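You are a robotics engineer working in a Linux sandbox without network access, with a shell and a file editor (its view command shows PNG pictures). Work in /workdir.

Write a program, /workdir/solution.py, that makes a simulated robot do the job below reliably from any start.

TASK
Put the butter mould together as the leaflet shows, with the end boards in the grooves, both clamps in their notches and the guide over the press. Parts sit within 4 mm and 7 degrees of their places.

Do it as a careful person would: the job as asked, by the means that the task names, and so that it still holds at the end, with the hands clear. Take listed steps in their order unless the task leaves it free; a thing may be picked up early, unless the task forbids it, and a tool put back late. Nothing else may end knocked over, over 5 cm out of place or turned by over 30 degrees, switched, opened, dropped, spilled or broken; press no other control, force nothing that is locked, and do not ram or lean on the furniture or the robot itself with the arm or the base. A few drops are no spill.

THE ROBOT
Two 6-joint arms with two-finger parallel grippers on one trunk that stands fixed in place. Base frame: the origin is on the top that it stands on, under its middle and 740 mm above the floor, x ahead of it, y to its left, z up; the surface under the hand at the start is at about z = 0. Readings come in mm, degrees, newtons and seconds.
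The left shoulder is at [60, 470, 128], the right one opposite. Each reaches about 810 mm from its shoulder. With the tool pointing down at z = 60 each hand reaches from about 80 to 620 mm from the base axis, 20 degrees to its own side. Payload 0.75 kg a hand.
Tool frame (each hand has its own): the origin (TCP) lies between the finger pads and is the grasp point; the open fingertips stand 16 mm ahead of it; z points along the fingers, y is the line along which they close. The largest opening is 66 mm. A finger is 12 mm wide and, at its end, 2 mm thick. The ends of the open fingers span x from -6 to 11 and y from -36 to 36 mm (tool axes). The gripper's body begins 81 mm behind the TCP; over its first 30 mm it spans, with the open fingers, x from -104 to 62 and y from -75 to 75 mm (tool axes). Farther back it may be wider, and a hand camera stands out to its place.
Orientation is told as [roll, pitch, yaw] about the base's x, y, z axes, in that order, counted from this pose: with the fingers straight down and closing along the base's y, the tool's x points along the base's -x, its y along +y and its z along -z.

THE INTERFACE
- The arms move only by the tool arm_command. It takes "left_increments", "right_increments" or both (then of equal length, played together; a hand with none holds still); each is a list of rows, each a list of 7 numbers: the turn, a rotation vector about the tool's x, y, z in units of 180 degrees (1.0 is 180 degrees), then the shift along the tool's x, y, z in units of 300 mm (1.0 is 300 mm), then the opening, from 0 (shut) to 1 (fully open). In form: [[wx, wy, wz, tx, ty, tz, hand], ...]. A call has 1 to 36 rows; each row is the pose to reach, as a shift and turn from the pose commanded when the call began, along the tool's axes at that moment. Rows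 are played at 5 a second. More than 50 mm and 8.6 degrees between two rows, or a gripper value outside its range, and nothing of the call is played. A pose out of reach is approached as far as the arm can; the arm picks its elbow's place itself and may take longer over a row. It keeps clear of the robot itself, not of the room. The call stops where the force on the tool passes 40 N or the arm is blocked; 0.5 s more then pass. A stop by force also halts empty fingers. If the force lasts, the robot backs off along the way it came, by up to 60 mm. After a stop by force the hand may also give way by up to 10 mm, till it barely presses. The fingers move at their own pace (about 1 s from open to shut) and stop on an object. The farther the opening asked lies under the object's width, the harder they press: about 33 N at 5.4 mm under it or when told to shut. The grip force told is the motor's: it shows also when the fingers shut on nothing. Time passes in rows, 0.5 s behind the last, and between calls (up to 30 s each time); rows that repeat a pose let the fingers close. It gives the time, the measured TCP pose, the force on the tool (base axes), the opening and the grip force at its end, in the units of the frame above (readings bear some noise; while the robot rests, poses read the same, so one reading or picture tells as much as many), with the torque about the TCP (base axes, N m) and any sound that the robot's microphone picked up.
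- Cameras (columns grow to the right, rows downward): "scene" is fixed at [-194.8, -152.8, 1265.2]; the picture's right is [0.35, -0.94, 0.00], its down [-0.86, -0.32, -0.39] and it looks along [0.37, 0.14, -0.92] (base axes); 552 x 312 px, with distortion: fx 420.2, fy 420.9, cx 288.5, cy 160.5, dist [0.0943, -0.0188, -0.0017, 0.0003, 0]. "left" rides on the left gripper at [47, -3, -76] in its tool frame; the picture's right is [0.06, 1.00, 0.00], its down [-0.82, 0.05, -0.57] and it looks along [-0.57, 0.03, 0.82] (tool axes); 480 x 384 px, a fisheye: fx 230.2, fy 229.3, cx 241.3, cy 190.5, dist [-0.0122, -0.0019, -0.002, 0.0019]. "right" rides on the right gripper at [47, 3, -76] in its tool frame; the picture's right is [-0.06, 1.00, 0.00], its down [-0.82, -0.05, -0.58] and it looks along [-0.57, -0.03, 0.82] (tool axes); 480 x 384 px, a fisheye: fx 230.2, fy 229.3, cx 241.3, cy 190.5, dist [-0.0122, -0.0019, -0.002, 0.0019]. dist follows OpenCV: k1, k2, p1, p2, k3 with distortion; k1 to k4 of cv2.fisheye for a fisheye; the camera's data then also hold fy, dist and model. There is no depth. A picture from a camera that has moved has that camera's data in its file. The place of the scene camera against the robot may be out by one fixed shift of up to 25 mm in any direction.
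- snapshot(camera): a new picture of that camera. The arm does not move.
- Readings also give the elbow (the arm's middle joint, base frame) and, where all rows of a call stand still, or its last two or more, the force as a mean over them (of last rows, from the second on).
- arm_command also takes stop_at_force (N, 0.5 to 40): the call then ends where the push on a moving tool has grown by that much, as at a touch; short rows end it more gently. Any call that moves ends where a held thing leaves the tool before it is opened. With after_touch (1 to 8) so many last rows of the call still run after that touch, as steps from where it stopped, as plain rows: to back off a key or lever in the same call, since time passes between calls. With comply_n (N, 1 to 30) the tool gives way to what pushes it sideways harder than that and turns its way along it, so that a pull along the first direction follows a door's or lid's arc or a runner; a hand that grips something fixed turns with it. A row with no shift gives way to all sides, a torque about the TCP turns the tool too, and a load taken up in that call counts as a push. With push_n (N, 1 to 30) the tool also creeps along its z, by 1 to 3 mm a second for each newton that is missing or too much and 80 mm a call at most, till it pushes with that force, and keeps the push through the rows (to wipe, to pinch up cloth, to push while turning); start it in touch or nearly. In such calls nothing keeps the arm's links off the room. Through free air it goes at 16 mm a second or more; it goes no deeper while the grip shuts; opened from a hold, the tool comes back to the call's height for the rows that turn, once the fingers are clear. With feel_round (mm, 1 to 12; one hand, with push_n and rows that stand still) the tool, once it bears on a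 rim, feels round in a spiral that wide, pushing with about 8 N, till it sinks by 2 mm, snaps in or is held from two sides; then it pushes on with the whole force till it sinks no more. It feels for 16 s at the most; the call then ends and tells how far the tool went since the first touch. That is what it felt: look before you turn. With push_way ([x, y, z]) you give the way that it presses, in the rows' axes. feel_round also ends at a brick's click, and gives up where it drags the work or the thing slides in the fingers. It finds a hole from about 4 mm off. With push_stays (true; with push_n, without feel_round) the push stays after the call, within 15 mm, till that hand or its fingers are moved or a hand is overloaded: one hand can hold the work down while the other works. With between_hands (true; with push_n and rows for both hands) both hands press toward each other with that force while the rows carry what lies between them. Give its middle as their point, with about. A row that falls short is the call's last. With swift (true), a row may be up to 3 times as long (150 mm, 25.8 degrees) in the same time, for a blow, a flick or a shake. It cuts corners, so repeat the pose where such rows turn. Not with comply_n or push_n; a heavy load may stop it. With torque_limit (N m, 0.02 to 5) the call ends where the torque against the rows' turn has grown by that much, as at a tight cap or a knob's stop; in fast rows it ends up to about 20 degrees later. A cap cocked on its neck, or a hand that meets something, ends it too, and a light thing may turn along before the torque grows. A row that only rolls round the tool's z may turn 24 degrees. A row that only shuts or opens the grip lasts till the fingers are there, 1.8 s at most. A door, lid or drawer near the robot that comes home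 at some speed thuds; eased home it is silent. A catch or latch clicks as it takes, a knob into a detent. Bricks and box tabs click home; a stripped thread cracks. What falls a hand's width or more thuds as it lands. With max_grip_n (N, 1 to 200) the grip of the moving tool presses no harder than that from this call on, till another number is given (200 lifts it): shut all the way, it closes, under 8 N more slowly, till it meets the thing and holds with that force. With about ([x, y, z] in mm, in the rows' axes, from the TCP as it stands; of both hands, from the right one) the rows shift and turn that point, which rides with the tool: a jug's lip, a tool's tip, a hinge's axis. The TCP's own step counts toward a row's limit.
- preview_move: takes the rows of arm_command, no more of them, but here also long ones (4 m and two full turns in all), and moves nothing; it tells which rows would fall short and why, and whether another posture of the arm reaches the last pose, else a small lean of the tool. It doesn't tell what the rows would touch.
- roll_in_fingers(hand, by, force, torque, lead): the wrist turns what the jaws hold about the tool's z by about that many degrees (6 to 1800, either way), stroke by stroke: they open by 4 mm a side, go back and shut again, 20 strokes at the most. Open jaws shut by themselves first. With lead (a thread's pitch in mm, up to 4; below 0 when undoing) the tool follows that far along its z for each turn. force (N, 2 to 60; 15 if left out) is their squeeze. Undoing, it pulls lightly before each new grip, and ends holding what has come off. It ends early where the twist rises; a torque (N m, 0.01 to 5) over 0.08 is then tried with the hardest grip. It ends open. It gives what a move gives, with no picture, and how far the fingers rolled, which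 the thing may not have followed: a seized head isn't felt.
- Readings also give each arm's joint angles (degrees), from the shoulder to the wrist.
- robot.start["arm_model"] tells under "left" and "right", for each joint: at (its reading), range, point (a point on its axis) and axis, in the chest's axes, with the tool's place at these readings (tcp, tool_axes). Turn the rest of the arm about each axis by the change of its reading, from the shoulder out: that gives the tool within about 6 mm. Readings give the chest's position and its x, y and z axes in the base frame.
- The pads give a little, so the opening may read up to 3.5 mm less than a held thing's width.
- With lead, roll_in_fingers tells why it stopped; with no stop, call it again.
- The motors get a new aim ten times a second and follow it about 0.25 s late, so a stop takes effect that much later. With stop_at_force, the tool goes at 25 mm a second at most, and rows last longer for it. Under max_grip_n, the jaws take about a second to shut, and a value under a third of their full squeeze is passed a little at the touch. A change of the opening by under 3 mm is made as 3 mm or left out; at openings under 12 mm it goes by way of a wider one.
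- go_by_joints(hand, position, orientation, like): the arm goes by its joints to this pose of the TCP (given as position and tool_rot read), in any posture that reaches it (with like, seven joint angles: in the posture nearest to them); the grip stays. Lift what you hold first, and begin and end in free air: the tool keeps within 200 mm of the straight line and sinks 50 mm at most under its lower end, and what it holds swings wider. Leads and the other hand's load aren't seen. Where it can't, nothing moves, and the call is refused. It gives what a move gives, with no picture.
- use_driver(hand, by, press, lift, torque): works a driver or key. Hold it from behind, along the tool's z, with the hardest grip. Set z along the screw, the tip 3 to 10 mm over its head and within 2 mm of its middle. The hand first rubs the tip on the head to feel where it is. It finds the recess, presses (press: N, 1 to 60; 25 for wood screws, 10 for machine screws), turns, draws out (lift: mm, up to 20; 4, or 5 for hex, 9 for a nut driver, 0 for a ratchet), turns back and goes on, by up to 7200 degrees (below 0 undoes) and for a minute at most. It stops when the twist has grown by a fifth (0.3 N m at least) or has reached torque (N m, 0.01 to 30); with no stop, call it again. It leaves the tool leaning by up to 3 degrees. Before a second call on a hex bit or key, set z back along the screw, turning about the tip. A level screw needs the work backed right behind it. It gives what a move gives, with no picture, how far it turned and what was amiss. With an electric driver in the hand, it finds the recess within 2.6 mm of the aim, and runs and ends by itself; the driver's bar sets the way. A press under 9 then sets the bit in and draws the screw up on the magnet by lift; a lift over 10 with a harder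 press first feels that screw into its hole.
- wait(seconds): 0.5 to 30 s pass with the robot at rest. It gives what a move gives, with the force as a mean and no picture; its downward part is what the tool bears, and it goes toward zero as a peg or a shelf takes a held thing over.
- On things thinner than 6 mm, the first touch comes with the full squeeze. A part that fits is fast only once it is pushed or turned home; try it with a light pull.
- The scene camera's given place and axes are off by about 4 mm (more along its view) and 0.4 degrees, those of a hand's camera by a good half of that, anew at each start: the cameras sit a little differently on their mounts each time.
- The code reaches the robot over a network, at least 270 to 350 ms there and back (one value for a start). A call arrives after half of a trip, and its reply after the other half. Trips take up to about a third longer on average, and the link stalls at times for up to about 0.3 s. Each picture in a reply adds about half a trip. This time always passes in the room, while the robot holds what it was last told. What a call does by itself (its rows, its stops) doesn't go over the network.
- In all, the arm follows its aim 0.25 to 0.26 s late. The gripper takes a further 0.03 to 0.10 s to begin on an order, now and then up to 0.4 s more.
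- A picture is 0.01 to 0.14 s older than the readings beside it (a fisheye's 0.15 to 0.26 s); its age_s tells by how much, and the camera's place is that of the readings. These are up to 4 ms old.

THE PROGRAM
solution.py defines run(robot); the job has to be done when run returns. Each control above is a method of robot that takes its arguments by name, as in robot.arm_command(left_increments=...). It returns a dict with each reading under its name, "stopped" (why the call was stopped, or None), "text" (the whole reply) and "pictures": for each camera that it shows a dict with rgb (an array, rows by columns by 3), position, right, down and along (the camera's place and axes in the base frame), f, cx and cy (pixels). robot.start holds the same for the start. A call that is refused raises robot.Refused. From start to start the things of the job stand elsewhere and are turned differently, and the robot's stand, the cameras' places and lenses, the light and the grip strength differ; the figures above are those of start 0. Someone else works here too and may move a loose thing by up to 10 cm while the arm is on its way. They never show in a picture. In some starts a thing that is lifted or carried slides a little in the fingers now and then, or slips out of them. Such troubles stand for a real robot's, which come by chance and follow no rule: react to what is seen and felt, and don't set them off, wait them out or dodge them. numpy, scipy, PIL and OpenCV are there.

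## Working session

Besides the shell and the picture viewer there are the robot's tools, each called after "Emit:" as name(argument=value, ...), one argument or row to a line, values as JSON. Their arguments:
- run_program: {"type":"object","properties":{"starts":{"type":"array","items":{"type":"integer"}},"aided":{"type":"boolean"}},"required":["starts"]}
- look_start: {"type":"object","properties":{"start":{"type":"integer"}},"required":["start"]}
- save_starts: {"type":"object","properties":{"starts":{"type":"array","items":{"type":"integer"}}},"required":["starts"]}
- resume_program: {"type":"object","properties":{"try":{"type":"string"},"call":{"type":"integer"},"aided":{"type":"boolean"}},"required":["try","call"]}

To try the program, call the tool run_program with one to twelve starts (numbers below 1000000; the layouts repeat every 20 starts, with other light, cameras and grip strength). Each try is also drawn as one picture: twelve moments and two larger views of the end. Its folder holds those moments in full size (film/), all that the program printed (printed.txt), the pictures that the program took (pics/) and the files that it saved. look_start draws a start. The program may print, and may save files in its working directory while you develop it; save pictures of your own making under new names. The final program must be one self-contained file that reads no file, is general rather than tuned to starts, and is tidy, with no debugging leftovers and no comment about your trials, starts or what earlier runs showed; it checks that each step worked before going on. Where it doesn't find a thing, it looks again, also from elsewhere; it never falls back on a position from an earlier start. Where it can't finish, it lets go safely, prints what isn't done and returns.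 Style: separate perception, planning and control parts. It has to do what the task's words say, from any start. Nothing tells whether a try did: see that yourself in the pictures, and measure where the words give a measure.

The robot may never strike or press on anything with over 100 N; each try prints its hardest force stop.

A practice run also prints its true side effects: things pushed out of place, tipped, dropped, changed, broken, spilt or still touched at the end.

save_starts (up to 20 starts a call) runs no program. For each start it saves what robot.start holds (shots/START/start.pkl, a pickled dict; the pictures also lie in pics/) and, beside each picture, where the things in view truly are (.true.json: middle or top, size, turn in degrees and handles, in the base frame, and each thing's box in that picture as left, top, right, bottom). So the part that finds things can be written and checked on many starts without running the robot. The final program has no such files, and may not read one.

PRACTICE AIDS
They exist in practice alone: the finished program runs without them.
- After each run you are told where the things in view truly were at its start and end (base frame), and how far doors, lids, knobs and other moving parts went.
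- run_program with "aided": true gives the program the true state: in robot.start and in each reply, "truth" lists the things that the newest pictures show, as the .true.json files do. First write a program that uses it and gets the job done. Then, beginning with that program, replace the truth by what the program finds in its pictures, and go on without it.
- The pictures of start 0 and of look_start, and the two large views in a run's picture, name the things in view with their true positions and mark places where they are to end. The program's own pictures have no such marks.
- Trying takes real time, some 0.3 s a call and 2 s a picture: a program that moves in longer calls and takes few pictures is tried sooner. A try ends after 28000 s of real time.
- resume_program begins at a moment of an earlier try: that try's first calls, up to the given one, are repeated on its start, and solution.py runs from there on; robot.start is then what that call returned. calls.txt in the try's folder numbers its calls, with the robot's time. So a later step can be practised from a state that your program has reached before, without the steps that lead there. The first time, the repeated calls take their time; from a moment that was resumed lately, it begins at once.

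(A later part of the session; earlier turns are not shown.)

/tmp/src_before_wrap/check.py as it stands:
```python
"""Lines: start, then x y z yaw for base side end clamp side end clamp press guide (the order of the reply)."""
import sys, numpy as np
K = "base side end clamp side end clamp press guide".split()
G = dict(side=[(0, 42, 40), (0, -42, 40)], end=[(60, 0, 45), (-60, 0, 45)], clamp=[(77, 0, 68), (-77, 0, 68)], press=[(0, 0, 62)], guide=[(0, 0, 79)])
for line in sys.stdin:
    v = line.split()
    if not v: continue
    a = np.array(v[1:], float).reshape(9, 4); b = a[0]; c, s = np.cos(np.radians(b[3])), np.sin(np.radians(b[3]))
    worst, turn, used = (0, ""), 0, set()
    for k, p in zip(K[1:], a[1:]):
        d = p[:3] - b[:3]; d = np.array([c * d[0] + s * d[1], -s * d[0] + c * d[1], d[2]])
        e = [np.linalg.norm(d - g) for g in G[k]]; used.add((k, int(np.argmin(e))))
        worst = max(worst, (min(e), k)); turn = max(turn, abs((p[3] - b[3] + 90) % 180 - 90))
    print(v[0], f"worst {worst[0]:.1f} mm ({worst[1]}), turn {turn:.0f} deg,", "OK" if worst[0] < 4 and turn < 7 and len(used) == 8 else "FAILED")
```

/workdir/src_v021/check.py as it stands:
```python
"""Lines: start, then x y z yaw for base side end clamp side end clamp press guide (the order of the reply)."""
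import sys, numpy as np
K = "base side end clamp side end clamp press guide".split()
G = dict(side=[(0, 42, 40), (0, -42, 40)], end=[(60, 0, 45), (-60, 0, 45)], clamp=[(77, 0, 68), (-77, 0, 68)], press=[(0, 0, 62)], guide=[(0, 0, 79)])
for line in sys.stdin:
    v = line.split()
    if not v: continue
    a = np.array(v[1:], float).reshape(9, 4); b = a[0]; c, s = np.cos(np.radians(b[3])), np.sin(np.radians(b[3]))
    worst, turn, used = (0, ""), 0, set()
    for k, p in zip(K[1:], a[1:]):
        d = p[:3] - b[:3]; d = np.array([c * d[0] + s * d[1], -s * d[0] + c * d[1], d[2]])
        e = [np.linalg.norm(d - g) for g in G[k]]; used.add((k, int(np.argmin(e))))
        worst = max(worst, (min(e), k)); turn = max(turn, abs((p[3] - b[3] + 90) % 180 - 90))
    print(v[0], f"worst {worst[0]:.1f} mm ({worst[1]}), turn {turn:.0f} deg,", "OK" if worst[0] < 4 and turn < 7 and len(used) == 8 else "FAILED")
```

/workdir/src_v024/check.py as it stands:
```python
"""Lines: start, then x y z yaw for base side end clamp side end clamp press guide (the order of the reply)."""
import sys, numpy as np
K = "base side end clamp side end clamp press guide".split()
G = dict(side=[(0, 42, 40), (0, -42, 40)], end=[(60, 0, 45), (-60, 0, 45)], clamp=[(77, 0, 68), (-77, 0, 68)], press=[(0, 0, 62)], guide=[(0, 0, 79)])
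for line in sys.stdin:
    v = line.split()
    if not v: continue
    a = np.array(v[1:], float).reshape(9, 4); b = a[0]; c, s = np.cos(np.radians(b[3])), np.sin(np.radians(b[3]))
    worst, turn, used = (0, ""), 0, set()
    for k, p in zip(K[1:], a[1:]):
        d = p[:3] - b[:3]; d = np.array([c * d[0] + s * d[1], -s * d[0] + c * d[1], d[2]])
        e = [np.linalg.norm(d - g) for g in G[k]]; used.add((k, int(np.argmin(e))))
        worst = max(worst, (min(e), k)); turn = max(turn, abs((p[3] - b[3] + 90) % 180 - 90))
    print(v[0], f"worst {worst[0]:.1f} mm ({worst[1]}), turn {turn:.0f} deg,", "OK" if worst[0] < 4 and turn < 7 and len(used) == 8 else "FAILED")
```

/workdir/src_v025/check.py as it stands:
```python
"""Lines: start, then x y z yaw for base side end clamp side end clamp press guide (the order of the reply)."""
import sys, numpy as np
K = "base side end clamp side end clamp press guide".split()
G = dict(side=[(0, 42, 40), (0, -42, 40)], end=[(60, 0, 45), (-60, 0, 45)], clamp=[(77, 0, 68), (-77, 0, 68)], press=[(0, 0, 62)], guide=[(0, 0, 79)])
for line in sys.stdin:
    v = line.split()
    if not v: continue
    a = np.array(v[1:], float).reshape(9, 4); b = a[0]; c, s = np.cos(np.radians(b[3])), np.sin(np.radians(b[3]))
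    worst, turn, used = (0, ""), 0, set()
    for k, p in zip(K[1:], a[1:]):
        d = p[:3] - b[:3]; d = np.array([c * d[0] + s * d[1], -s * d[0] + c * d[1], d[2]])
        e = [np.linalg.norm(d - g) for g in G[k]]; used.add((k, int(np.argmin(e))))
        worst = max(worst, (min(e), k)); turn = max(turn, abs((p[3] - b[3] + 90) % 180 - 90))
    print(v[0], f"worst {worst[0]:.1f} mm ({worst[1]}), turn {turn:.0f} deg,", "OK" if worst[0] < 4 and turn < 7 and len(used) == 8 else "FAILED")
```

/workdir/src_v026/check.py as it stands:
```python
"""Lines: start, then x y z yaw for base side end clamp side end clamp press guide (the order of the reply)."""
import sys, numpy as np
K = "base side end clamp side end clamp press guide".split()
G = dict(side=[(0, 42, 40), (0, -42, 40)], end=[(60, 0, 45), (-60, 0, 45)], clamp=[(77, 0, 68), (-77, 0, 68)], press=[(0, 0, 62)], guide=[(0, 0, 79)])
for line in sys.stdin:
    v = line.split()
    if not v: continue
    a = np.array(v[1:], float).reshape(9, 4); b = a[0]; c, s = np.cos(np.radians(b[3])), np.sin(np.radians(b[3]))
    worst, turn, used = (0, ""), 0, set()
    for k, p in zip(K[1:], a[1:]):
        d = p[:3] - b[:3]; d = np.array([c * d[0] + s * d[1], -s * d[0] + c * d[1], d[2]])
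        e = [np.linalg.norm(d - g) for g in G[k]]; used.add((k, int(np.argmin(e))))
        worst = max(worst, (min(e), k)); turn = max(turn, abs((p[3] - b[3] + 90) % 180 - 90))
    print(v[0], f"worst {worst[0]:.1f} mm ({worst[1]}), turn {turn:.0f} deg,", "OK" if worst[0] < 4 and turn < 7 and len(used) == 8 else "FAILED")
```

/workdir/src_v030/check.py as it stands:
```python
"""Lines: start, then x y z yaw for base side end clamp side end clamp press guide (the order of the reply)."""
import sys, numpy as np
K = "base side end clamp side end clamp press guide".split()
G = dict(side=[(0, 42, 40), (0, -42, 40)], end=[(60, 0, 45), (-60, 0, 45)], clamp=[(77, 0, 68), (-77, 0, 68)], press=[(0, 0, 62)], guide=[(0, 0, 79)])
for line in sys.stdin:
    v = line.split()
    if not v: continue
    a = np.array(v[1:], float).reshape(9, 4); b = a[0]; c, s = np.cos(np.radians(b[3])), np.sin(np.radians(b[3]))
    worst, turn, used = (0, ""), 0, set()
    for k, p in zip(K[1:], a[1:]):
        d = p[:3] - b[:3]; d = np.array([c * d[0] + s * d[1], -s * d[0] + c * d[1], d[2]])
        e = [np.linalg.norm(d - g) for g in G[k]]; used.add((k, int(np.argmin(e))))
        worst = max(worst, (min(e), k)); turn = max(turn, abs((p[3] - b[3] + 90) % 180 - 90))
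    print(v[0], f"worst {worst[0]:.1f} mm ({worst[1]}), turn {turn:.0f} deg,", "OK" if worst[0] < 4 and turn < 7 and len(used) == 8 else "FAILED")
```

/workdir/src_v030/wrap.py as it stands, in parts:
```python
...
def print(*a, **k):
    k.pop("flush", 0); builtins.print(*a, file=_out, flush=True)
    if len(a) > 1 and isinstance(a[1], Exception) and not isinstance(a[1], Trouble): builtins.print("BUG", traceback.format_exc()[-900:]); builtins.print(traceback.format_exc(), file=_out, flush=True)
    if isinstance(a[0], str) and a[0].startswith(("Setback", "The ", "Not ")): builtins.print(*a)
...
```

Emit:
run_program(
  starts=[179,199,184,189,174,177,180,181,183,185,187,191],
)

```text
start 179: the program ran to its end; ended at 874 s after 382 calls; force stops 0; side effects: none; picture: runs/031_start179/film.png
truly, at the start (base frame, mm): butter mould base middle [199.0, -1.0, 22.0], turned -51.0 degrees; long mould side middle [290.0, 160.0, 48.0], turned 180.0 degrees; mould end board middle [245.0, -175.0, 44.0], turned -90.0 degrees; mould clamp middle [492.0, -219.0, 30.0], turned 170.0 degrees; long mould side middle [290.0, 235.0, 48.0], turned 0.0 degrees; mould end board middle [245.0, -240.0, 44.0], turned -90.0 degrees; mould clamp middle [151.0, -237.0, 19.0], turned -22.0 degrees; butter press middle [455.0, 180.0, 61.0], turned -86.0 degrees; press guide middle [429.0, -105.0, 25.0], turned -104.0 degrees; butter mould board middle [345.0, -5.0, 12.0], turned -90.0 degrees; butter mould leaflet middle [658.0, 36.0, 133.0], turned -87.0 degrees
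truly, at the end (base frame, mm): butter mould base middle [246.0, -7.0, 23.0], turned -86.0 degrees; long mould side middle [288.0, -5.0, 63.0], turned 94.0 degrees; mould end board middle [249.0, -68.0, 68.0], turned -86.0 degrees; mould clamp middle [251.0, -85.0, 91.0], turned 94.0 degrees; long mould side middle [204.0, -11.0, 63.0], turned -86.0 degrees; mould end board middle [241.0, 52.0, 68.0], turned 94.0 degrees; mould clamp middle [240.0, 69.0, 91.0], turned -86.0 degrees; butter press middle [246.0, -8.0, 85.0], turned -86.0 degrees; press guide middle [246.0, -9.0, 102.0], turned -86.0 degrees
Setback: the left arm was stopped: stopped in row 6 (left hand): the held thing left the tool; the commanded pose is now the measured one
Setback: the left arm was stopped: stopped in row 4 (left hand): the held thing left the tool; the commanded pose is now the measured one
The mould is put together.

start 199: the program ran to its end; ended at 748 s after 339 calls; force stops 0; side effects: none; picture: runs/031_start199/film.png
truly, at the start (base frame, mm): butter mould base middle [199.0, -1.0, 22.0], turned -51.0 degrees; long mould side middle [290.0, 160.0, 48.0], turned 180.0 degrees; mould end board middle [245.0, -175.0, 44.0], turned -90.0 degrees; mould clamp middle [492.0, -219.0, 30.0], turned 170.0 degrees; long mould side middle [290.0, 235.0, 48.0], turned 0.0 degrees; mould end board middle [245.0, -240.0, 44.0], turned -90.0 degrees; mould clamp middle [151.0, -237.0, 19.0], turned -22.0 degrees; butter press middle [455.0, 180.0, 61.0], turned -86.0 degrees; press guide middle [429.0, -105.0, 25.0], turned -104.0 degrees; butter mould board middle [345.0, -5.0, 12.0], turned -90.0 degrees; butter mould leaflet middle [658.0, 36.0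, 133.0], turned -87.0 degrees
truly, at the end (base frame, mm): butter mould base middle [259.0, -14.0, 23.0], turned -80.0 degrees; long mould side middle [300.0, -8.0, 63.0], turned 100.0 degrees; mould end board middle [269.0, -75.0, 68.0], turned -80.0 degrees; mould clamp middle [272.0, -91.0, 91.0], turned 100.0 degrees; long mould side middle [217.0, -22.0, 63.0], turned -80.0 degrees; mould end board middle [248.0, 44.0, 68.0], turned 100.0 degrees; mould clamp middle [245.0, 60.0, 91.0], turned -80.0 degrees; butter press middle [260.0, -16.0, 85.0], turned -80.0 degrees; press guide middle [260.0, -16.0, 102.0], turned -80.0 degrees
The mould is put together.

start 184: the program ran to its end; ended at 665 s after 317 calls; force stops 0; side effects: none; picture: runs/031_start184/film.png
truly, at the start (base frame, mm): butter mould base middle [196.0, 52.0, 21.0], turned 150.0 degrees; long mould side middle [286.0, 186.0, 48.0], turned -180.0 degrees; mould end board middle [244.0, -149.0, 44.0], turned -90.0 degrees; mould clamp middle [494.0, -148.0, 30.0], turned -178.0 degrees; long mould side middle [285.0, 261.0, 48.0], turned 0.0 degrees; mould end board middle [244.0, -214.0, 44.0], turned -90.0 degrees; mould clamp middle [434.0, -170.0, 30.0], turned -3.0 degrees; butter press middle [451.0, 207.0, 61.0], turned -86.0 degrees; press guide middle [426.0, -1.0, 25.0], turned 159.0 degrees; butter mould board middle [342.0, 21.0, 12.0], turned -90.0 degrees; butter mould leaflet middle [634.0, -25.0, 133.0], turned -88.0 degrees
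truly, at the end (base frame, mm): butter mould base middle [269.0, 37.0, 23.0], turned 170.0 degrees; long mould side middle [277.0, 78.0, 63.0], turned 170.0 degrees; mould end board middle [210.0, 48.0, 68.0], turned -10.0 degrees; mould clamp middle [194.0, 49.0, 91.0], turned 170.0 degrees; long mould side middle [262.0, -4.0, 63.0], turned -10.0 degrees; mould end board middle [329.0, 27.0, 68.0], turned -10.0 degrees; mould clamp middle [345.0, 24.0, 91.0], turned 169.0 degrees; butter press middle [270.0, 37.0, 85.0], turned -10.0 degrees; press guide middle [269.0, 37.0, 102.0], turned 170.0 degrees
The mould is put together.

start 189: the program ran to its end; ended at 787 s after 357 calls; force stops 0; side effects: none; picture: runs/031_start189/film.png
truly, at the start (base frame, mm): butter mould base middle [201.0, -13.0, 21.0], turned -157.0 degrees; long mould side middle [294.0, 162.0, 48.0], turned 178.0 degrees; mould end board middle [239.0, -171.0, 44.0], turned -92.0 degrees; mould clamp middle [433.0, -121.0, 30.0], turned 62.0 degrees; long mould side middle [296.0, 237.0, 48.0], turned -2.0 degrees; mould end board middle [237.0, -236.0, 44.0], turned -92.0 degrees; mould clamp middle [248.0, -316.0, 25.0], turned -155.0 degrees; butter press middle [265.0, 322.0, 56.0], turned -104.0 degrees; press guide middle [435.0, 59.0, 25.0], turned -139.0 degrees; butter mould board middle [344.0, -4.0, 12.0], turned -92.0 degrees; butter mould leaflet middle [663.0, 55.0, 133.0], turned -91.0 degrees
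truly, at the end (base frame, mm): butter mould base middle [267.0, -15.0, 23.0], turned -167.0 degrees; long mould side middle [257.0, 26.0, 63.0], turned -167.0 degrees; mould end board middle [208.0, -29.0, 68.0], turned 13.0 degrees; mould clamp middle [341.0, 2.0, 91.0], turned -167.0 degrees; long mould side middle [275.0, -56.0, 63.0], turned 13.0 degrees; mould end board middle [325.0, -3.0, 68.0], turned -167.0 degrees; mould clamp middle [191.0, -31.0, 91.0], turned -167.0 degrees; butter press middle [267.0, -15.0, 85.0], turned 14.0 degrees; press guide middle [267.0, -15.0, 102.0], turned -167.0 degrees
The mould is put together.

start 174: the program ran to its end; ended at 947 s after 388 calls; force stops 0; side effects: none; picture: runs/031_start174/film.png
truly, at the start (base frame, mm): butter mould base middle [196.0, 13.0, 21.0], turned 90.0 degrees; long mould side middle [286.0, 144.0, 48.0], turned -180.0 degrees; mould end board middle [242.0, -191.0, 44.0], turned -90.0 degrees; mould clamp middle [368.0, -282.0, 25.0], turned 121.0 degrees; long mould side middle [286.0, 219.0, 48.0], turned 0.0 degrees; mould end board middle [242.0, -256.0, 44.0], turned -90.0 degrees; mould clamp middle [467.0, -305.0, 25.0], turned -170.0 degrees; butter press middle [451.0, 164.0, 61.0], turned -86.0 degrees; press guide middle [394.0, -1.0, 25.0], turned -173.0 degrees; butter mould board middle [341.0, -21.0, 12.0], turned -90.0 degrees; butter mould leaflet middle [621.0, -100.0, 133.0], turned -91.0 degrees
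truly, at the end (base frame, mm): butter mould base middle [250.0, -15.0, 23.0], turned 90.0 degrees; long mould side middle [208.0, -16.0, 63.0], turned -90.0 degrees; mould end board middle [250.0, -76.0, 68.0], turned -90.0 degrees; mould clamp middle [250.0, -93.0, 91.0], turned 90.0 degrees; long mould side middle [293.0, -16.0, 63.0], turned 90.0 degrees; mould end board middle [250.0, 45.0, 68.0], turned 90.0 degrees; mould clamp middle [250.0, 61.0, 91.0], turned -90.0 degrees; butter press middle [250.0, -15.0, 85.0], turned -92.0 degrees; press guide middle [250.0, -14.0, 102.0], turned 90.0 degrees
Setback: the left arm was stopped: stopped in row 9 (left hand): the held thing left the tool; the commanded pose is now the measured one
Setback: the side 2 has swung in the fingers
The mould is put together.

start 177: the program ran to its end; ended at 711 s after 319 calls; force stops 0; side effects: none; picture: runs/031_start177/film.png
truly, at the start (base frame, mm): butter mould base middle [278.0, -41.0, 23.0], turned -91.0 degrees; long mould side middle [292.0, 123.0, 48.0], turned 179.0 degrees; mould end board middle [239.0, -211.0, 44.0], turned -91.0 degrees; mould clamp middle [363.0, -244.0, 30.0], turned 2.0 degrees; long mould side middle [294.0, 198.0, 48.0], turned -1.0 degrees; mould end board middle [237.0, -276.0, 44.0], turned -91.0 degrees; mould clamp middle [203.0, -248.0, 25.0], turned -94.0 degrees; butter press middle [298.0, 292.0, 50.0], turned -124.0 degrees; press guide middle [438.0, -92.0, 25.0], turned 31.0 degrees; butter mould board middle [343.0, -43.0, 12.0], turned -91.0 degrees; butter mould leaflet middle [653.0, 26.0, 133.0], turned -83.0 degrees
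truly, at the end (base frame, mm): butter mould base middle [278.0, -41.0, 23.0], turned -91.0 degrees; long mould side middle [235.0, -40.0, 63.0], turned -91.0 degrees; mould end board middle [275.0, -101.0, 68.0], turned -91.0 degrees; mould clamp middle [278.0, 37.0, 91.0], turned -91.0 degrees; long mould side middle [320.0, -41.0, 63.0], turned 89.0 degrees; mould end board middle [278.0, 20.0, 68.0], turned 90.0 degrees; mould clamp middle [276.0, -118.0, 91.0], turned -90.0 degrees; butter press middle [278.0, -41.0, 85.0], turned 90.0 degrees; press guide middle [278.0, -42.0, 102.0], turned -91.0 degrees
The mould is put together.

start 180: the program ran to its end; ended at 725 s after 322 calls; force stops 0; side effects: none; picture: runs/031_start180/film.png
truly, at the start (base frame, mm): butter mould base middle [219.0, -3.0, 22.0], turned -10.0 degrees; long mould side middle [264.0, 174.0, 48.0], turned -180.0 degrees; mould end board middle [221.0, -162.0, 44.0], turned -90.0 degrees; mould clamp middle [263.0, -311.0, 19.0], turned -115.0 degrees; long mould side middle [263.0, 249.0, 48.0], turned 0.0 degrees; mould end board middle [221.0, -227.0, 44.0], turned -90.0 degrees; mould clamp middle [362.0, -294.0, 25.0], turned 21.0 degrees; butter press middle [400.0, 242.0, 61.0], turned -89.0 degrees; press guide middle [433.0, 92.0, 25.0], turned 180.0 degrees; butter mould board middle [320.0, 9.0, 12.0], turned -90.0 degrees; butter mould leaflet middle [650.0, -80.0, 133.0], turned -94.0 degrees
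truly, at the end (base frame, mm): butter mould base middle [243.0, -3.0, 22.0], turned -1.0 degrees; long mould side middle [243.0, 39.0, 62.0], turned 178.0 degrees; mould end board middle [181.0, -2.0, 66.0], turned -1.0 degrees; mould clamp middle [164.0, -1.0, 89.0], turned -2.0 degrees; long mould side middle [241.0, -45.0, 62.0], turned -2.0 degrees; mould end board middle [302.0, -6.0, 67.0], turned 178.0 degrees; mould clamp middle [318.0, -6.0, 91.0], turned -2.0 degrees; butter press middle [242.0, -3.0, 84.0], turned -2.0 degrees; press guide middle [242.0, -4.0, 101.0], turned 179.0 degrees
The mould is put together.

start 181: the program ran to its end; ended at 792 s after 335 calls; force stops 0; side effects: none; picture: runs/031_start181/film.png
truly, at the start (base frame, mm): butter mould base middle [249.0, 5.0, 23.0], turned -86.0 degrees; long mould side middle [249.0, 170.0, 48.0], turned -176.0 degrees; mould end board middle [225.0, -167.0, 44.0], turned -86.0 degrees; mould clamp middle [330.0, -293.0, 19.0], turned -86.0 degrees; long mould side middle [244.0, 245.0, 48.0], turned 4.0 degrees; mould end board middle [229.0, -232.0, 44.0], turned -86.0 degrees; mould clamp middle [423.0, -231.0, 25.0], turned 12.0 degrees; butter press middle [285.0, 337.0, 55.0], turned 76.0 degrees; press guide middle [410.0, -43.0, 25.0], turned -105.0 degrees; butter mould board middle [314.0, 9.0, 12.0], turned -86.0 degrees; butter mould leaflet middle [631.0, -93.0, 133.0], turned -91.0 degrees
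truly, at the end (base frame, mm): butter mould base middle [254.0, -25.0, 23.0], turned -88.0 degrees; long mould side middle [212.0, -27.0, 63.0], turned -88.0 degrees; mould end board middle [256.0, -85.0, 68.0], turned -88.0 degrees; mould clamp middle [256.0, -103.0, 91.0], turned -88.0 degrees; long mould side middle [296.0, -24.0, 63.0], turned 92.0 degrees; mould end board middle [252.0, 35.0, 68.0], turned 92.0 degrees; mould clamp middle [252.0, 51.0, 91.0], turned 92.0 degrees; butter press middle [254.0, -26.0, 85.0], turned -88.0 degrees; press guide middle [254.0, -25.0, 102.0], turned -89.0 degrees
The mould is put together.

start 183: the program ran to its end; ended at 778 s after 350 calls; force stops 0; side effects: none; picture: runs/031_start183/film.png
truly, at the start (base frame, mm): butter mould base middle [217.0, 11.0, 22.0], turned 90.0 degrees; long mould side middle [295.0, 159.0, 48.0], turned 178.0 degrees; mould end board middle [241.0, -175.0, 44.0], turned -92.0 degrees; mould clamp middle [405.0, -196.0, 30.0], turned 117.0 degrees; long mould side middle [297.0, 234.0, 48.0], turned -2.0 degrees; mould end board middle [240.0, -240.0, 44.0], turned -92.0 degrees; mould clamp middle [403.0, -307.0, 19.0], turned -91.0 degrees; butter press middle [463.0, 200.0, 61.0], turned 93.0 degrees; press guide middle [440.0, 22.0, 25.0], turned 43.0 degrees; butter mould board middle [346.0, -7.0, 12.0], turned -92.0 degrees; butter mould leaflet middle [654.0, 20.0, 133.0], turned -96.0 degrees
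truly, at the end (base frame, mm): butter mould base middle [248.0, -11.0, 23.0], turned 91.0 degrees; long mould side middle [290.0, -10.0, 63.0], turned 91.0 degrees; mould end board middle [248.0, -71.0, 68.0], turned -89.0 degrees; mould clamp middle [246.0, 65.0, 91.0], turned -89.0 degrees; long mould side middle [206.0, -12.0, 63.0], turned -89.0 degrees; mould end board middle [246.0, 49.0, 68.0], turned 91.0 degrees; mould clamp middle [249.0, -89.0, 91.0], turned -89.0 degrees; butter press middle [248.0, -11.0, 85.0], turned 91.0 degrees; press guide middle [248.0, -11.0, 102.0], turned 91.0 degrees
The mould is put together.

start 185: the program ran to its end; ended at 730 s after 322 calls; force stops 0; side effects: none; picture: runs/031_start185/film.png
truly, at the start (base frame, mm): butter mould base middle [198.0, -66.0, 22.0], turned 164.0 degrees; long mould side middle [262.0, 135.0, 48.0], turned -178.0 degrees; mould end board middle [230.0, -201.0, 44.0], turned -88.0 degrees; mould clamp middle [317.0, -327.0, 25.0], turned 175.0 degrees; long mould side middle [260.0, 210.0, 48.0], turned 2.0 degrees; mould end board middle [232.0, -266.0, 44.0], turned -88.0 degrees; mould clamp middle [397.0, -247.0, 30.0], turned 141.0 degrees; butter press middle [427.0, 161.0, 61.0], turned -84.0 degrees; press guide middle [417.0, 24.0, 25.0], turned -162.0 degrees; butter mould board middle [323.0, -28.0, 12.0], turned -88.0 degrees; butter mould leaflet middle [665.0, -30.0, 133.0], turned -103.0 degrees
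truly, at the end (base frame, mm): butter mould base middle [260.0, -49.0, 23.0], turned 154.0 degrees; long mould side middle [279.0, -12.0, 63.0], turned 154.0 degrees; mould end board middle [315.0, -77.0, 68.0], turned -26.0 degrees; mould clamp middle [192.0, -16.0, 91.0], turned 154.0 degrees; long mould side middle [242.0, -88.0, 63.0], turned -26.0 degrees; mould end board middle [206.0, -24.0, 68.0], turned 154.0 degrees; mould clamp middle [329.0, -84.0, 91.0], turned 154.0 degrees; butter press middle [260.0, -50.0, 85.0], turned -26.0 degrees; press guide middle [261.0, -50.0, 102.0], turned 154.0 degrees
The mould is put together.

start 187: the program ran to its end; ended at 838 s after 350 calls; force stops 0; side effects: none; picture: runs/031_start187/film.png
truly, at the start (base frame, mm): butter mould base middle [198.0, 8.0, 23.0], turned -121.0 degrees; long mould side middle [290.0, 160.0, 48.0], turned 180.0 degrees; mould end board middle [245.0, -175.0, 44.0], turned -90.0 degrees; mould clamp middle [358.0, -307.0, 25.0], turned -27.0 degrees; long mould side middle [290.0, 235.0, 48.0], turned 0.0 degrees; mould end board middle [245.0, -240.0, 44.0], turned -90.0 degrees; mould clamp middle [487.0, -194.0, 30.0], turned 168.0 degrees; butter press middle [347.0, 320.0, 50.0], turned -3.0 degrees; press guide middle [431.0, -50.0, 25.0], turned 156.0 degrees; butter mould board middle [345.0, -5.0, 12.0], turned -90.0 degrees; butter mould leaflet middle [640.0, -1.0, 133.0], turned -91.0 degrees
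truly, at the end (base frame, mm): butter mould base middle [245.0, -17.0, 23.0], turned -91.0 degrees; long mould side middle [202.0, -17.0, 63.0], turned -91.0 degrees; mould end board middle [242.0, -79.0, 68.0], turned -91.0 degrees; mould clamp middle [243.0, -95.0, 91.0], turned -91.0 degrees; long mould side middle [287.0, -19.0, 63.0], turned 89.0 degrees; mould end board middle [245.0, 42.0, 68.0], turned 89.0 degrees; mould clamp middle [246.0, 59.0, 91.0], turned 89.0 degrees; butter press middle [246.0, -18.0, 85.0], turned -91.0 degrees; press guide middle [245.0, -19.0, 102.0], turned 88.0 degrees
The mould is put together.

start 191: the program ran to its end; ended at 804 s after 353 calls; force stops 0; side effects: none; picture: runs/031_start191/film.png
truly, at the start (base frame, mm): butter mould base middle [195.0, -73.0, 21.0], turned -10.0 degrees; long mould side middle [294.0, 157.0, 48.0], turned 179.0 degrees; mould end board middle [242.0, -177.0, 44.0], turned -91.0 degrees; mould clamp middle [229.0, 57.0, 25.0], turned -108.0 degrees; long mould side middle [296.0, 232.0, 48.0], turned -1.0 degrees; mould end board middle [241.0, -242.0, 44.0], turned -91.0 degrees; mould clamp middle [462.0, -150.0, 30.0], turned -179.0 degrees; butter press middle [440.0, 177.0, 61.0], turned -81.0 degrees; press guide middle [396.0, -2.0, 25.0], turned -30.0 degrees; butter mould board middle [346.0, -9.0, 12.0], turned -91.0 degrees; butter mould leaflet middle [660.0, -20.0, 133.0], turned -101.0 degrees
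truly, at the end (base frame, mm): butter mould base middle [269.0, -20.0, 22.0], turned 0.0 degrees; long mould side middle [268.0, 23.0, 62.0], turned -180.0 degrees; mould end board middle [207.0, -19.0, 66.0], turned 0.0 degrees; mould clamp middle [344.0, -19.0, 91.0], turned -180.0 degrees; long mould side middle [268.0, -62.0, 62.0], turned 0.0 degrees; mould end board middle [328.0, -19.0, 67.0], turned 0.0 degrees; mould clamp middle [191.0, -21.0, 89.0], turned -180.0 degrees; butter press middle [267.0, -18.0, 84.0], turned 0.0 degrees; press guide middle [267.0, -19.0, 101.0], turned 0.0 degrees
The mould is put together.
```

```bash
cd /workdir; md5sum solution.py solution_v031.py; python3 src/check.py <<'EOF'
179 246 -7 23 -86 288 -5 63 94 249 -68 68 -86 251 -85 91 94 204 -11 63 -86 241 52 68 94 240 69 91 -86 246 -8 85 -86 246 -9 102 -86
199 259 -14 23 -80 300 -8 63 100 269 -75 68 -80 272 -91 91 100 217 -22 63 -80 248 44 68 100 245 60 91 -80 260 -16 85 -80 260 -16 102 -80
184 269 37 23 170 277 78 63 170 210 48 68 -10 194 49 91 170 262 -4 63 -10 329 27 68 -10 345 24 91 169 270 37 85 -10 269 37 102 170
189 267 -15 23 -167 257 26 63 -167 208 -29 68 13 341 2 91 -167 275 -56 63 13 325 -3 68 -167 191 -31 91 -167 267 -15 85 14 267 -15 102 -167
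174 250 -15 23 90 208 -16 63 -90 250 -76 68 -90 250 -93 91 90 293 -16 63 90 250 45 68 90 250 61 91 -90 250 -15 85 -92 250 -14 102 90
177 278 -41 23 -91 235 -40 63 -91 275 -101 68 -91 278 37 91 -91 320 -41 63 89 278 20 68 90 276 -118 91 -90 278 -41 85 90 278 -42 102 -91
180 243 -3 22 -1 243 39 62 178 181 -2 66 -1 164 -1 89 -2 241 -45 62 -2 302 -6 67 178 318 -6 91 -2 242 -3 84 -2 242 -4 101 179
181 254 -25 23 -88 212 -27 63 -88 256 -85 68 -88 256 -103 91 -88 296 -24 63 92 252 35 68 92 252 51 91 92 254 -26 85 -88 254 -25 102 -89
183 248 -11 23 91 290 -10 63 91 248 -71 68 -89 246 65 91 -89 206 -12 63 -89 246 49 68 91 249 -89 91 -89 248 -11 85 91 248 -11 102 91
185 260 -49 23 154 279 -12 63 154 315 -77 68 -26 192 -16 91 154 242 -88 63 -26 206 -24 68 154 329 -84 91 154 260 -50 85 -26 261 -50 102 154
187 245 -17 23 -91 202 -17 63 -91 242 -79 68 -91 243 -95 91 -91 287 -19 63 89 245 42 68 89 246 59 91 89 246 -18 85 -91 245 -19 102 88
191 269 -20 22 0 268 23 62 -180 207 -19 66 0 344 -19 91 -180 268 -62 62 0 328 -19 67 0 191 -21 89 -180 267 -18 84 0 267 -19 101 0
EOF
python3 - <<'EOF'
import cv2,numpy as np,glob
t=[]
for s in (179,199,184,189,174,177,180,181,183,185,187,191):
    f=sorted(glob.glob(f'/workdir/runs/031_start{s}/film/*'))
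    f=[x for x in f if x.endswith('.png')]
    im=cv2.imread(f'/workdir/runs/031_start{s}/film.png')[400:600,960:1280]; im=cv2.resize(im,None,fx=1.5,fy=1.5,interpolation=cv2.INTER_CUBIC); cv2.putText(im,str(s),(400,40),0,0.9,(0,0,255),2); t.append(im)
cv2.imwrite('/workdir/view/a.png',np.vstack([np.hstack(t[i:i+4]) for i in (0,4,8)]))
EOF
grep -n -i "start [0-9]\|trial\|debug\|TODO\|earlier run" solution.py | head; grep -n "^import\|^from\|print(" solution.py
```

```text
6a0b5d79b6ebda2489a339dd87c936c0  solution.py
6a0b5d79b6ebda2489a339dd87c936c0  solution_v031.py
179 worst 2.0 mm (guide), turn 0 deg, OK
199 worst 2.2 mm (press), turn 0 deg, OK
184 worst 1.6 mm (clamp), turn 1 deg, OK
189 worst 1.6 mm (clamp), turn 1 deg, OK
174 worst 1.4 mm (side), turn 2 deg, OK
177 worst 2.0 mm (end), turn 1 deg, OK
180 worst 2.8 mm (clamp), turn 1 deg, OK
181 worst 1.3 mm (clamp), turn 1 deg, OK
183 worst 1.2 mm (clamp), turn 0 deg, OK
185 worst 2.0 mm (end), turn 0 deg, OK
187 worst 2.8 mm (end), turn 1 deg, OK
191 worst 2.8 mm (press), turn 0 deg, OK
7:import itertools
8:import math
9:from collections import Counter
10:from dataclasses import dataclass
12:import cv2
13:import numpy as np
14:from scipy.linalg import block_diag
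15:from scipy.optimize import linprog
16:from scipy.spatial import ConvexHull
17:from scipy.spatial.transform import Rotation
2618:                print("Setback:", trouble)
2622:            print("The mould is put together.")
2624:            print("Not done:", ", ".join(self.missing()) or "the last check of the mould")
2635:                print("The hands aren't clear yet:", trouble)
```

View /workdir/view/a.png

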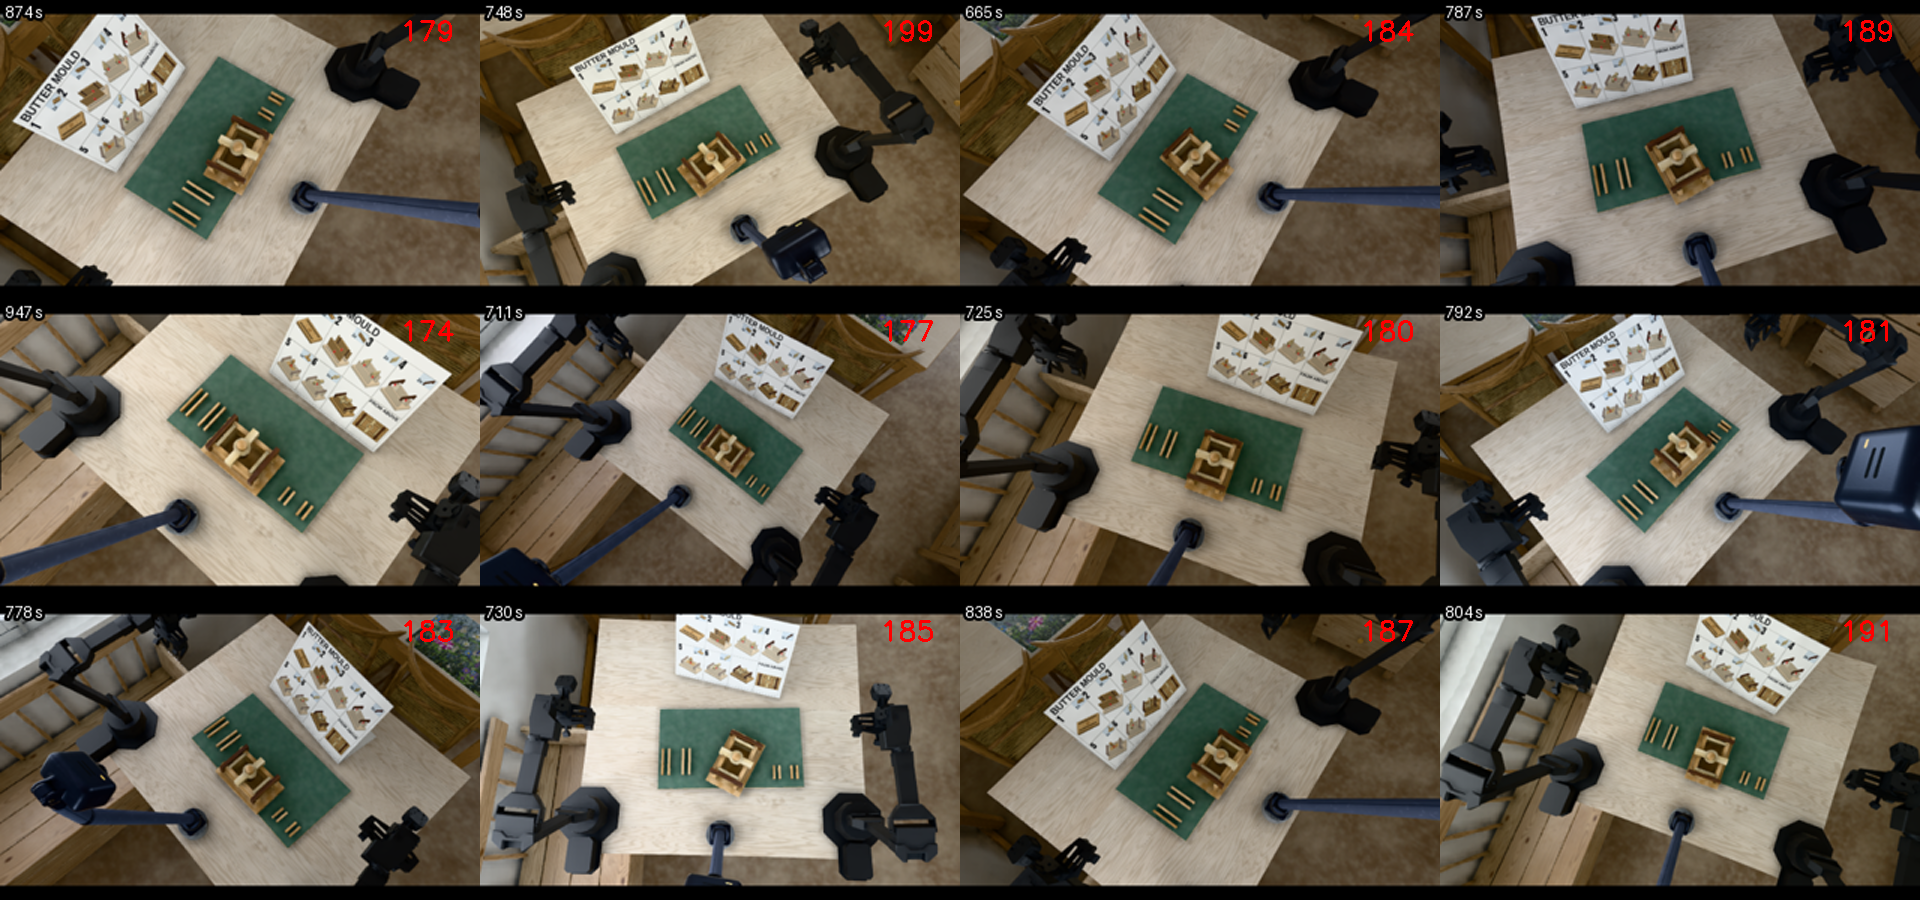

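View /workdir/runs/031_start174/film.png

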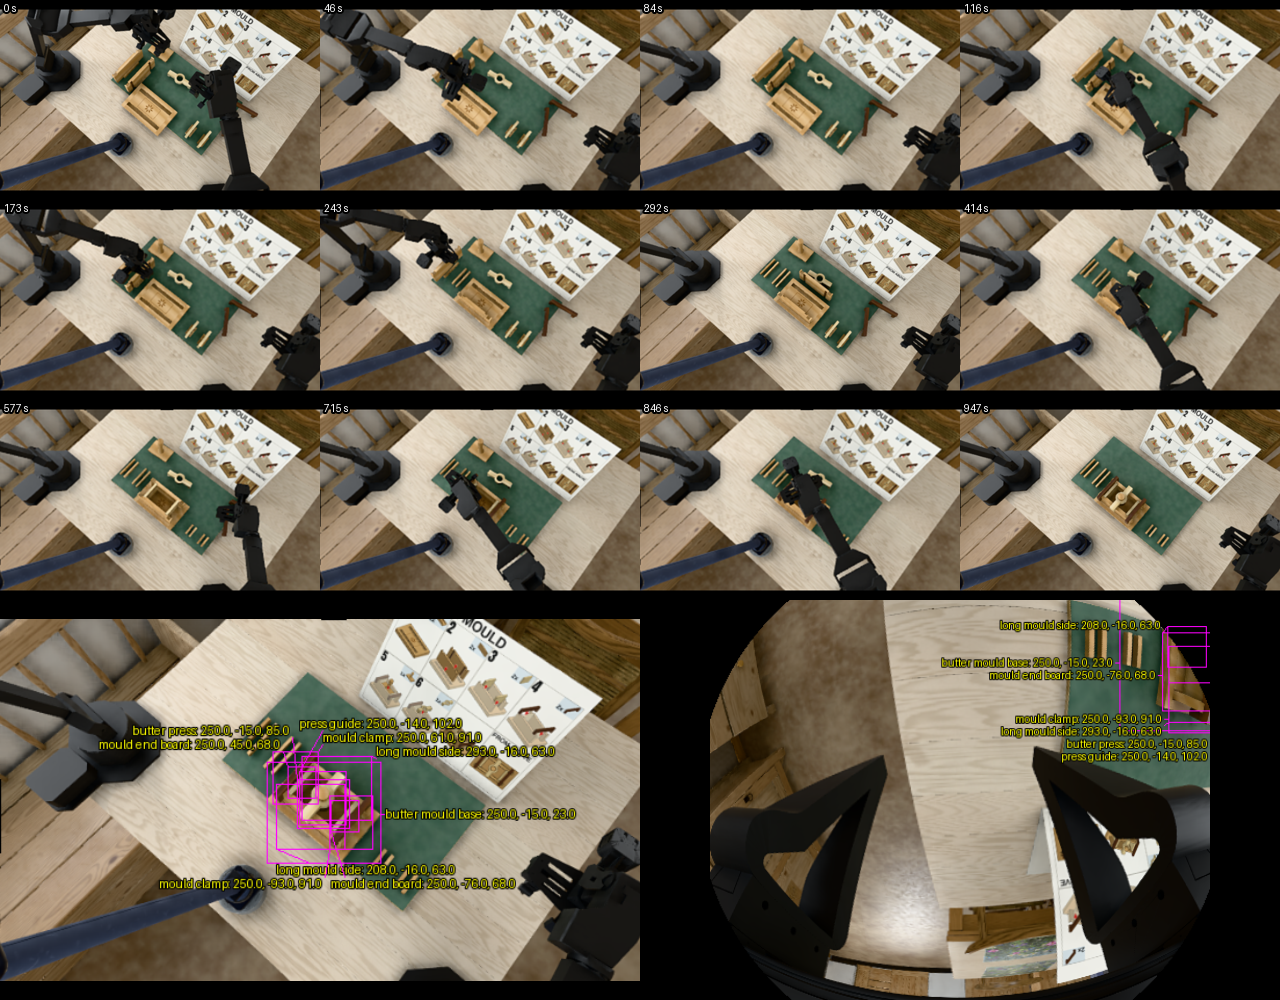

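View /workdir/runs/031_start179/film.png

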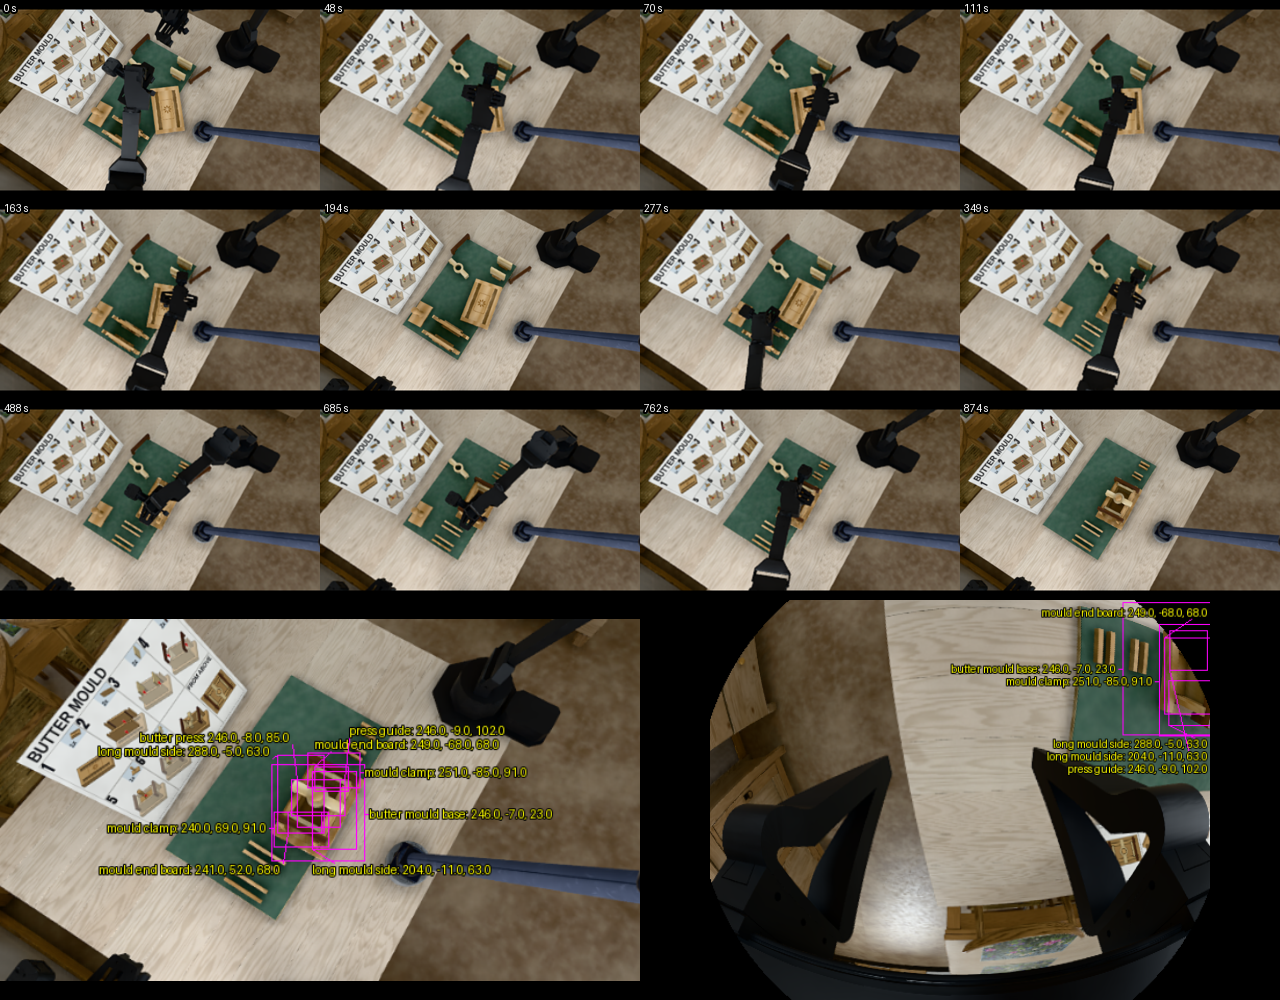

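```bash
cd /workdir && python3 - <<'EOF'
import glob
for s in (174,179):
    sn=[(int(l.split()[0]),float(l.split()[1])) for l in open(f'/workdir/runs/031_start{s}/calls.txt') if 'snapshot' in l]
    ps=sorted(f.split('/')[-1][:-4] for f in glob.glob(f'/workdir/runs/031_start{s}/pics/*.png') if not f.split('/')[-1].startswith('000'))
    print(s,[(int(t),p) for (c,t),p in zip(sn,ps) if 'scene' in p])
EOF
md5sum solution.py; head -6 solution.py
```

```text
174 [(10, '004_scene'), (11, '005_scene'), (84, '035_scene'), (291, '136_scene')]
179 [(11, '004_scene'), (11, '005_scene'), (140, '063_scene'), (193, '089_scene')]
6a0b5d79b6ebda2489a339dd87c936c0  solution.py
"""Assemble the butter mould: sides, end boards, clamps, press and guide, in the leaflet's order.

The program has four parts: geometry (frames, the arms, the shapes of the things), perception
(fitting those shapes to pictures), control (moving the soft arms exactly) and planning (the job).
Lengths are in mm, angles in degrees unless a name says otherwise, poses are 4 x 4 matrices.
"""
```

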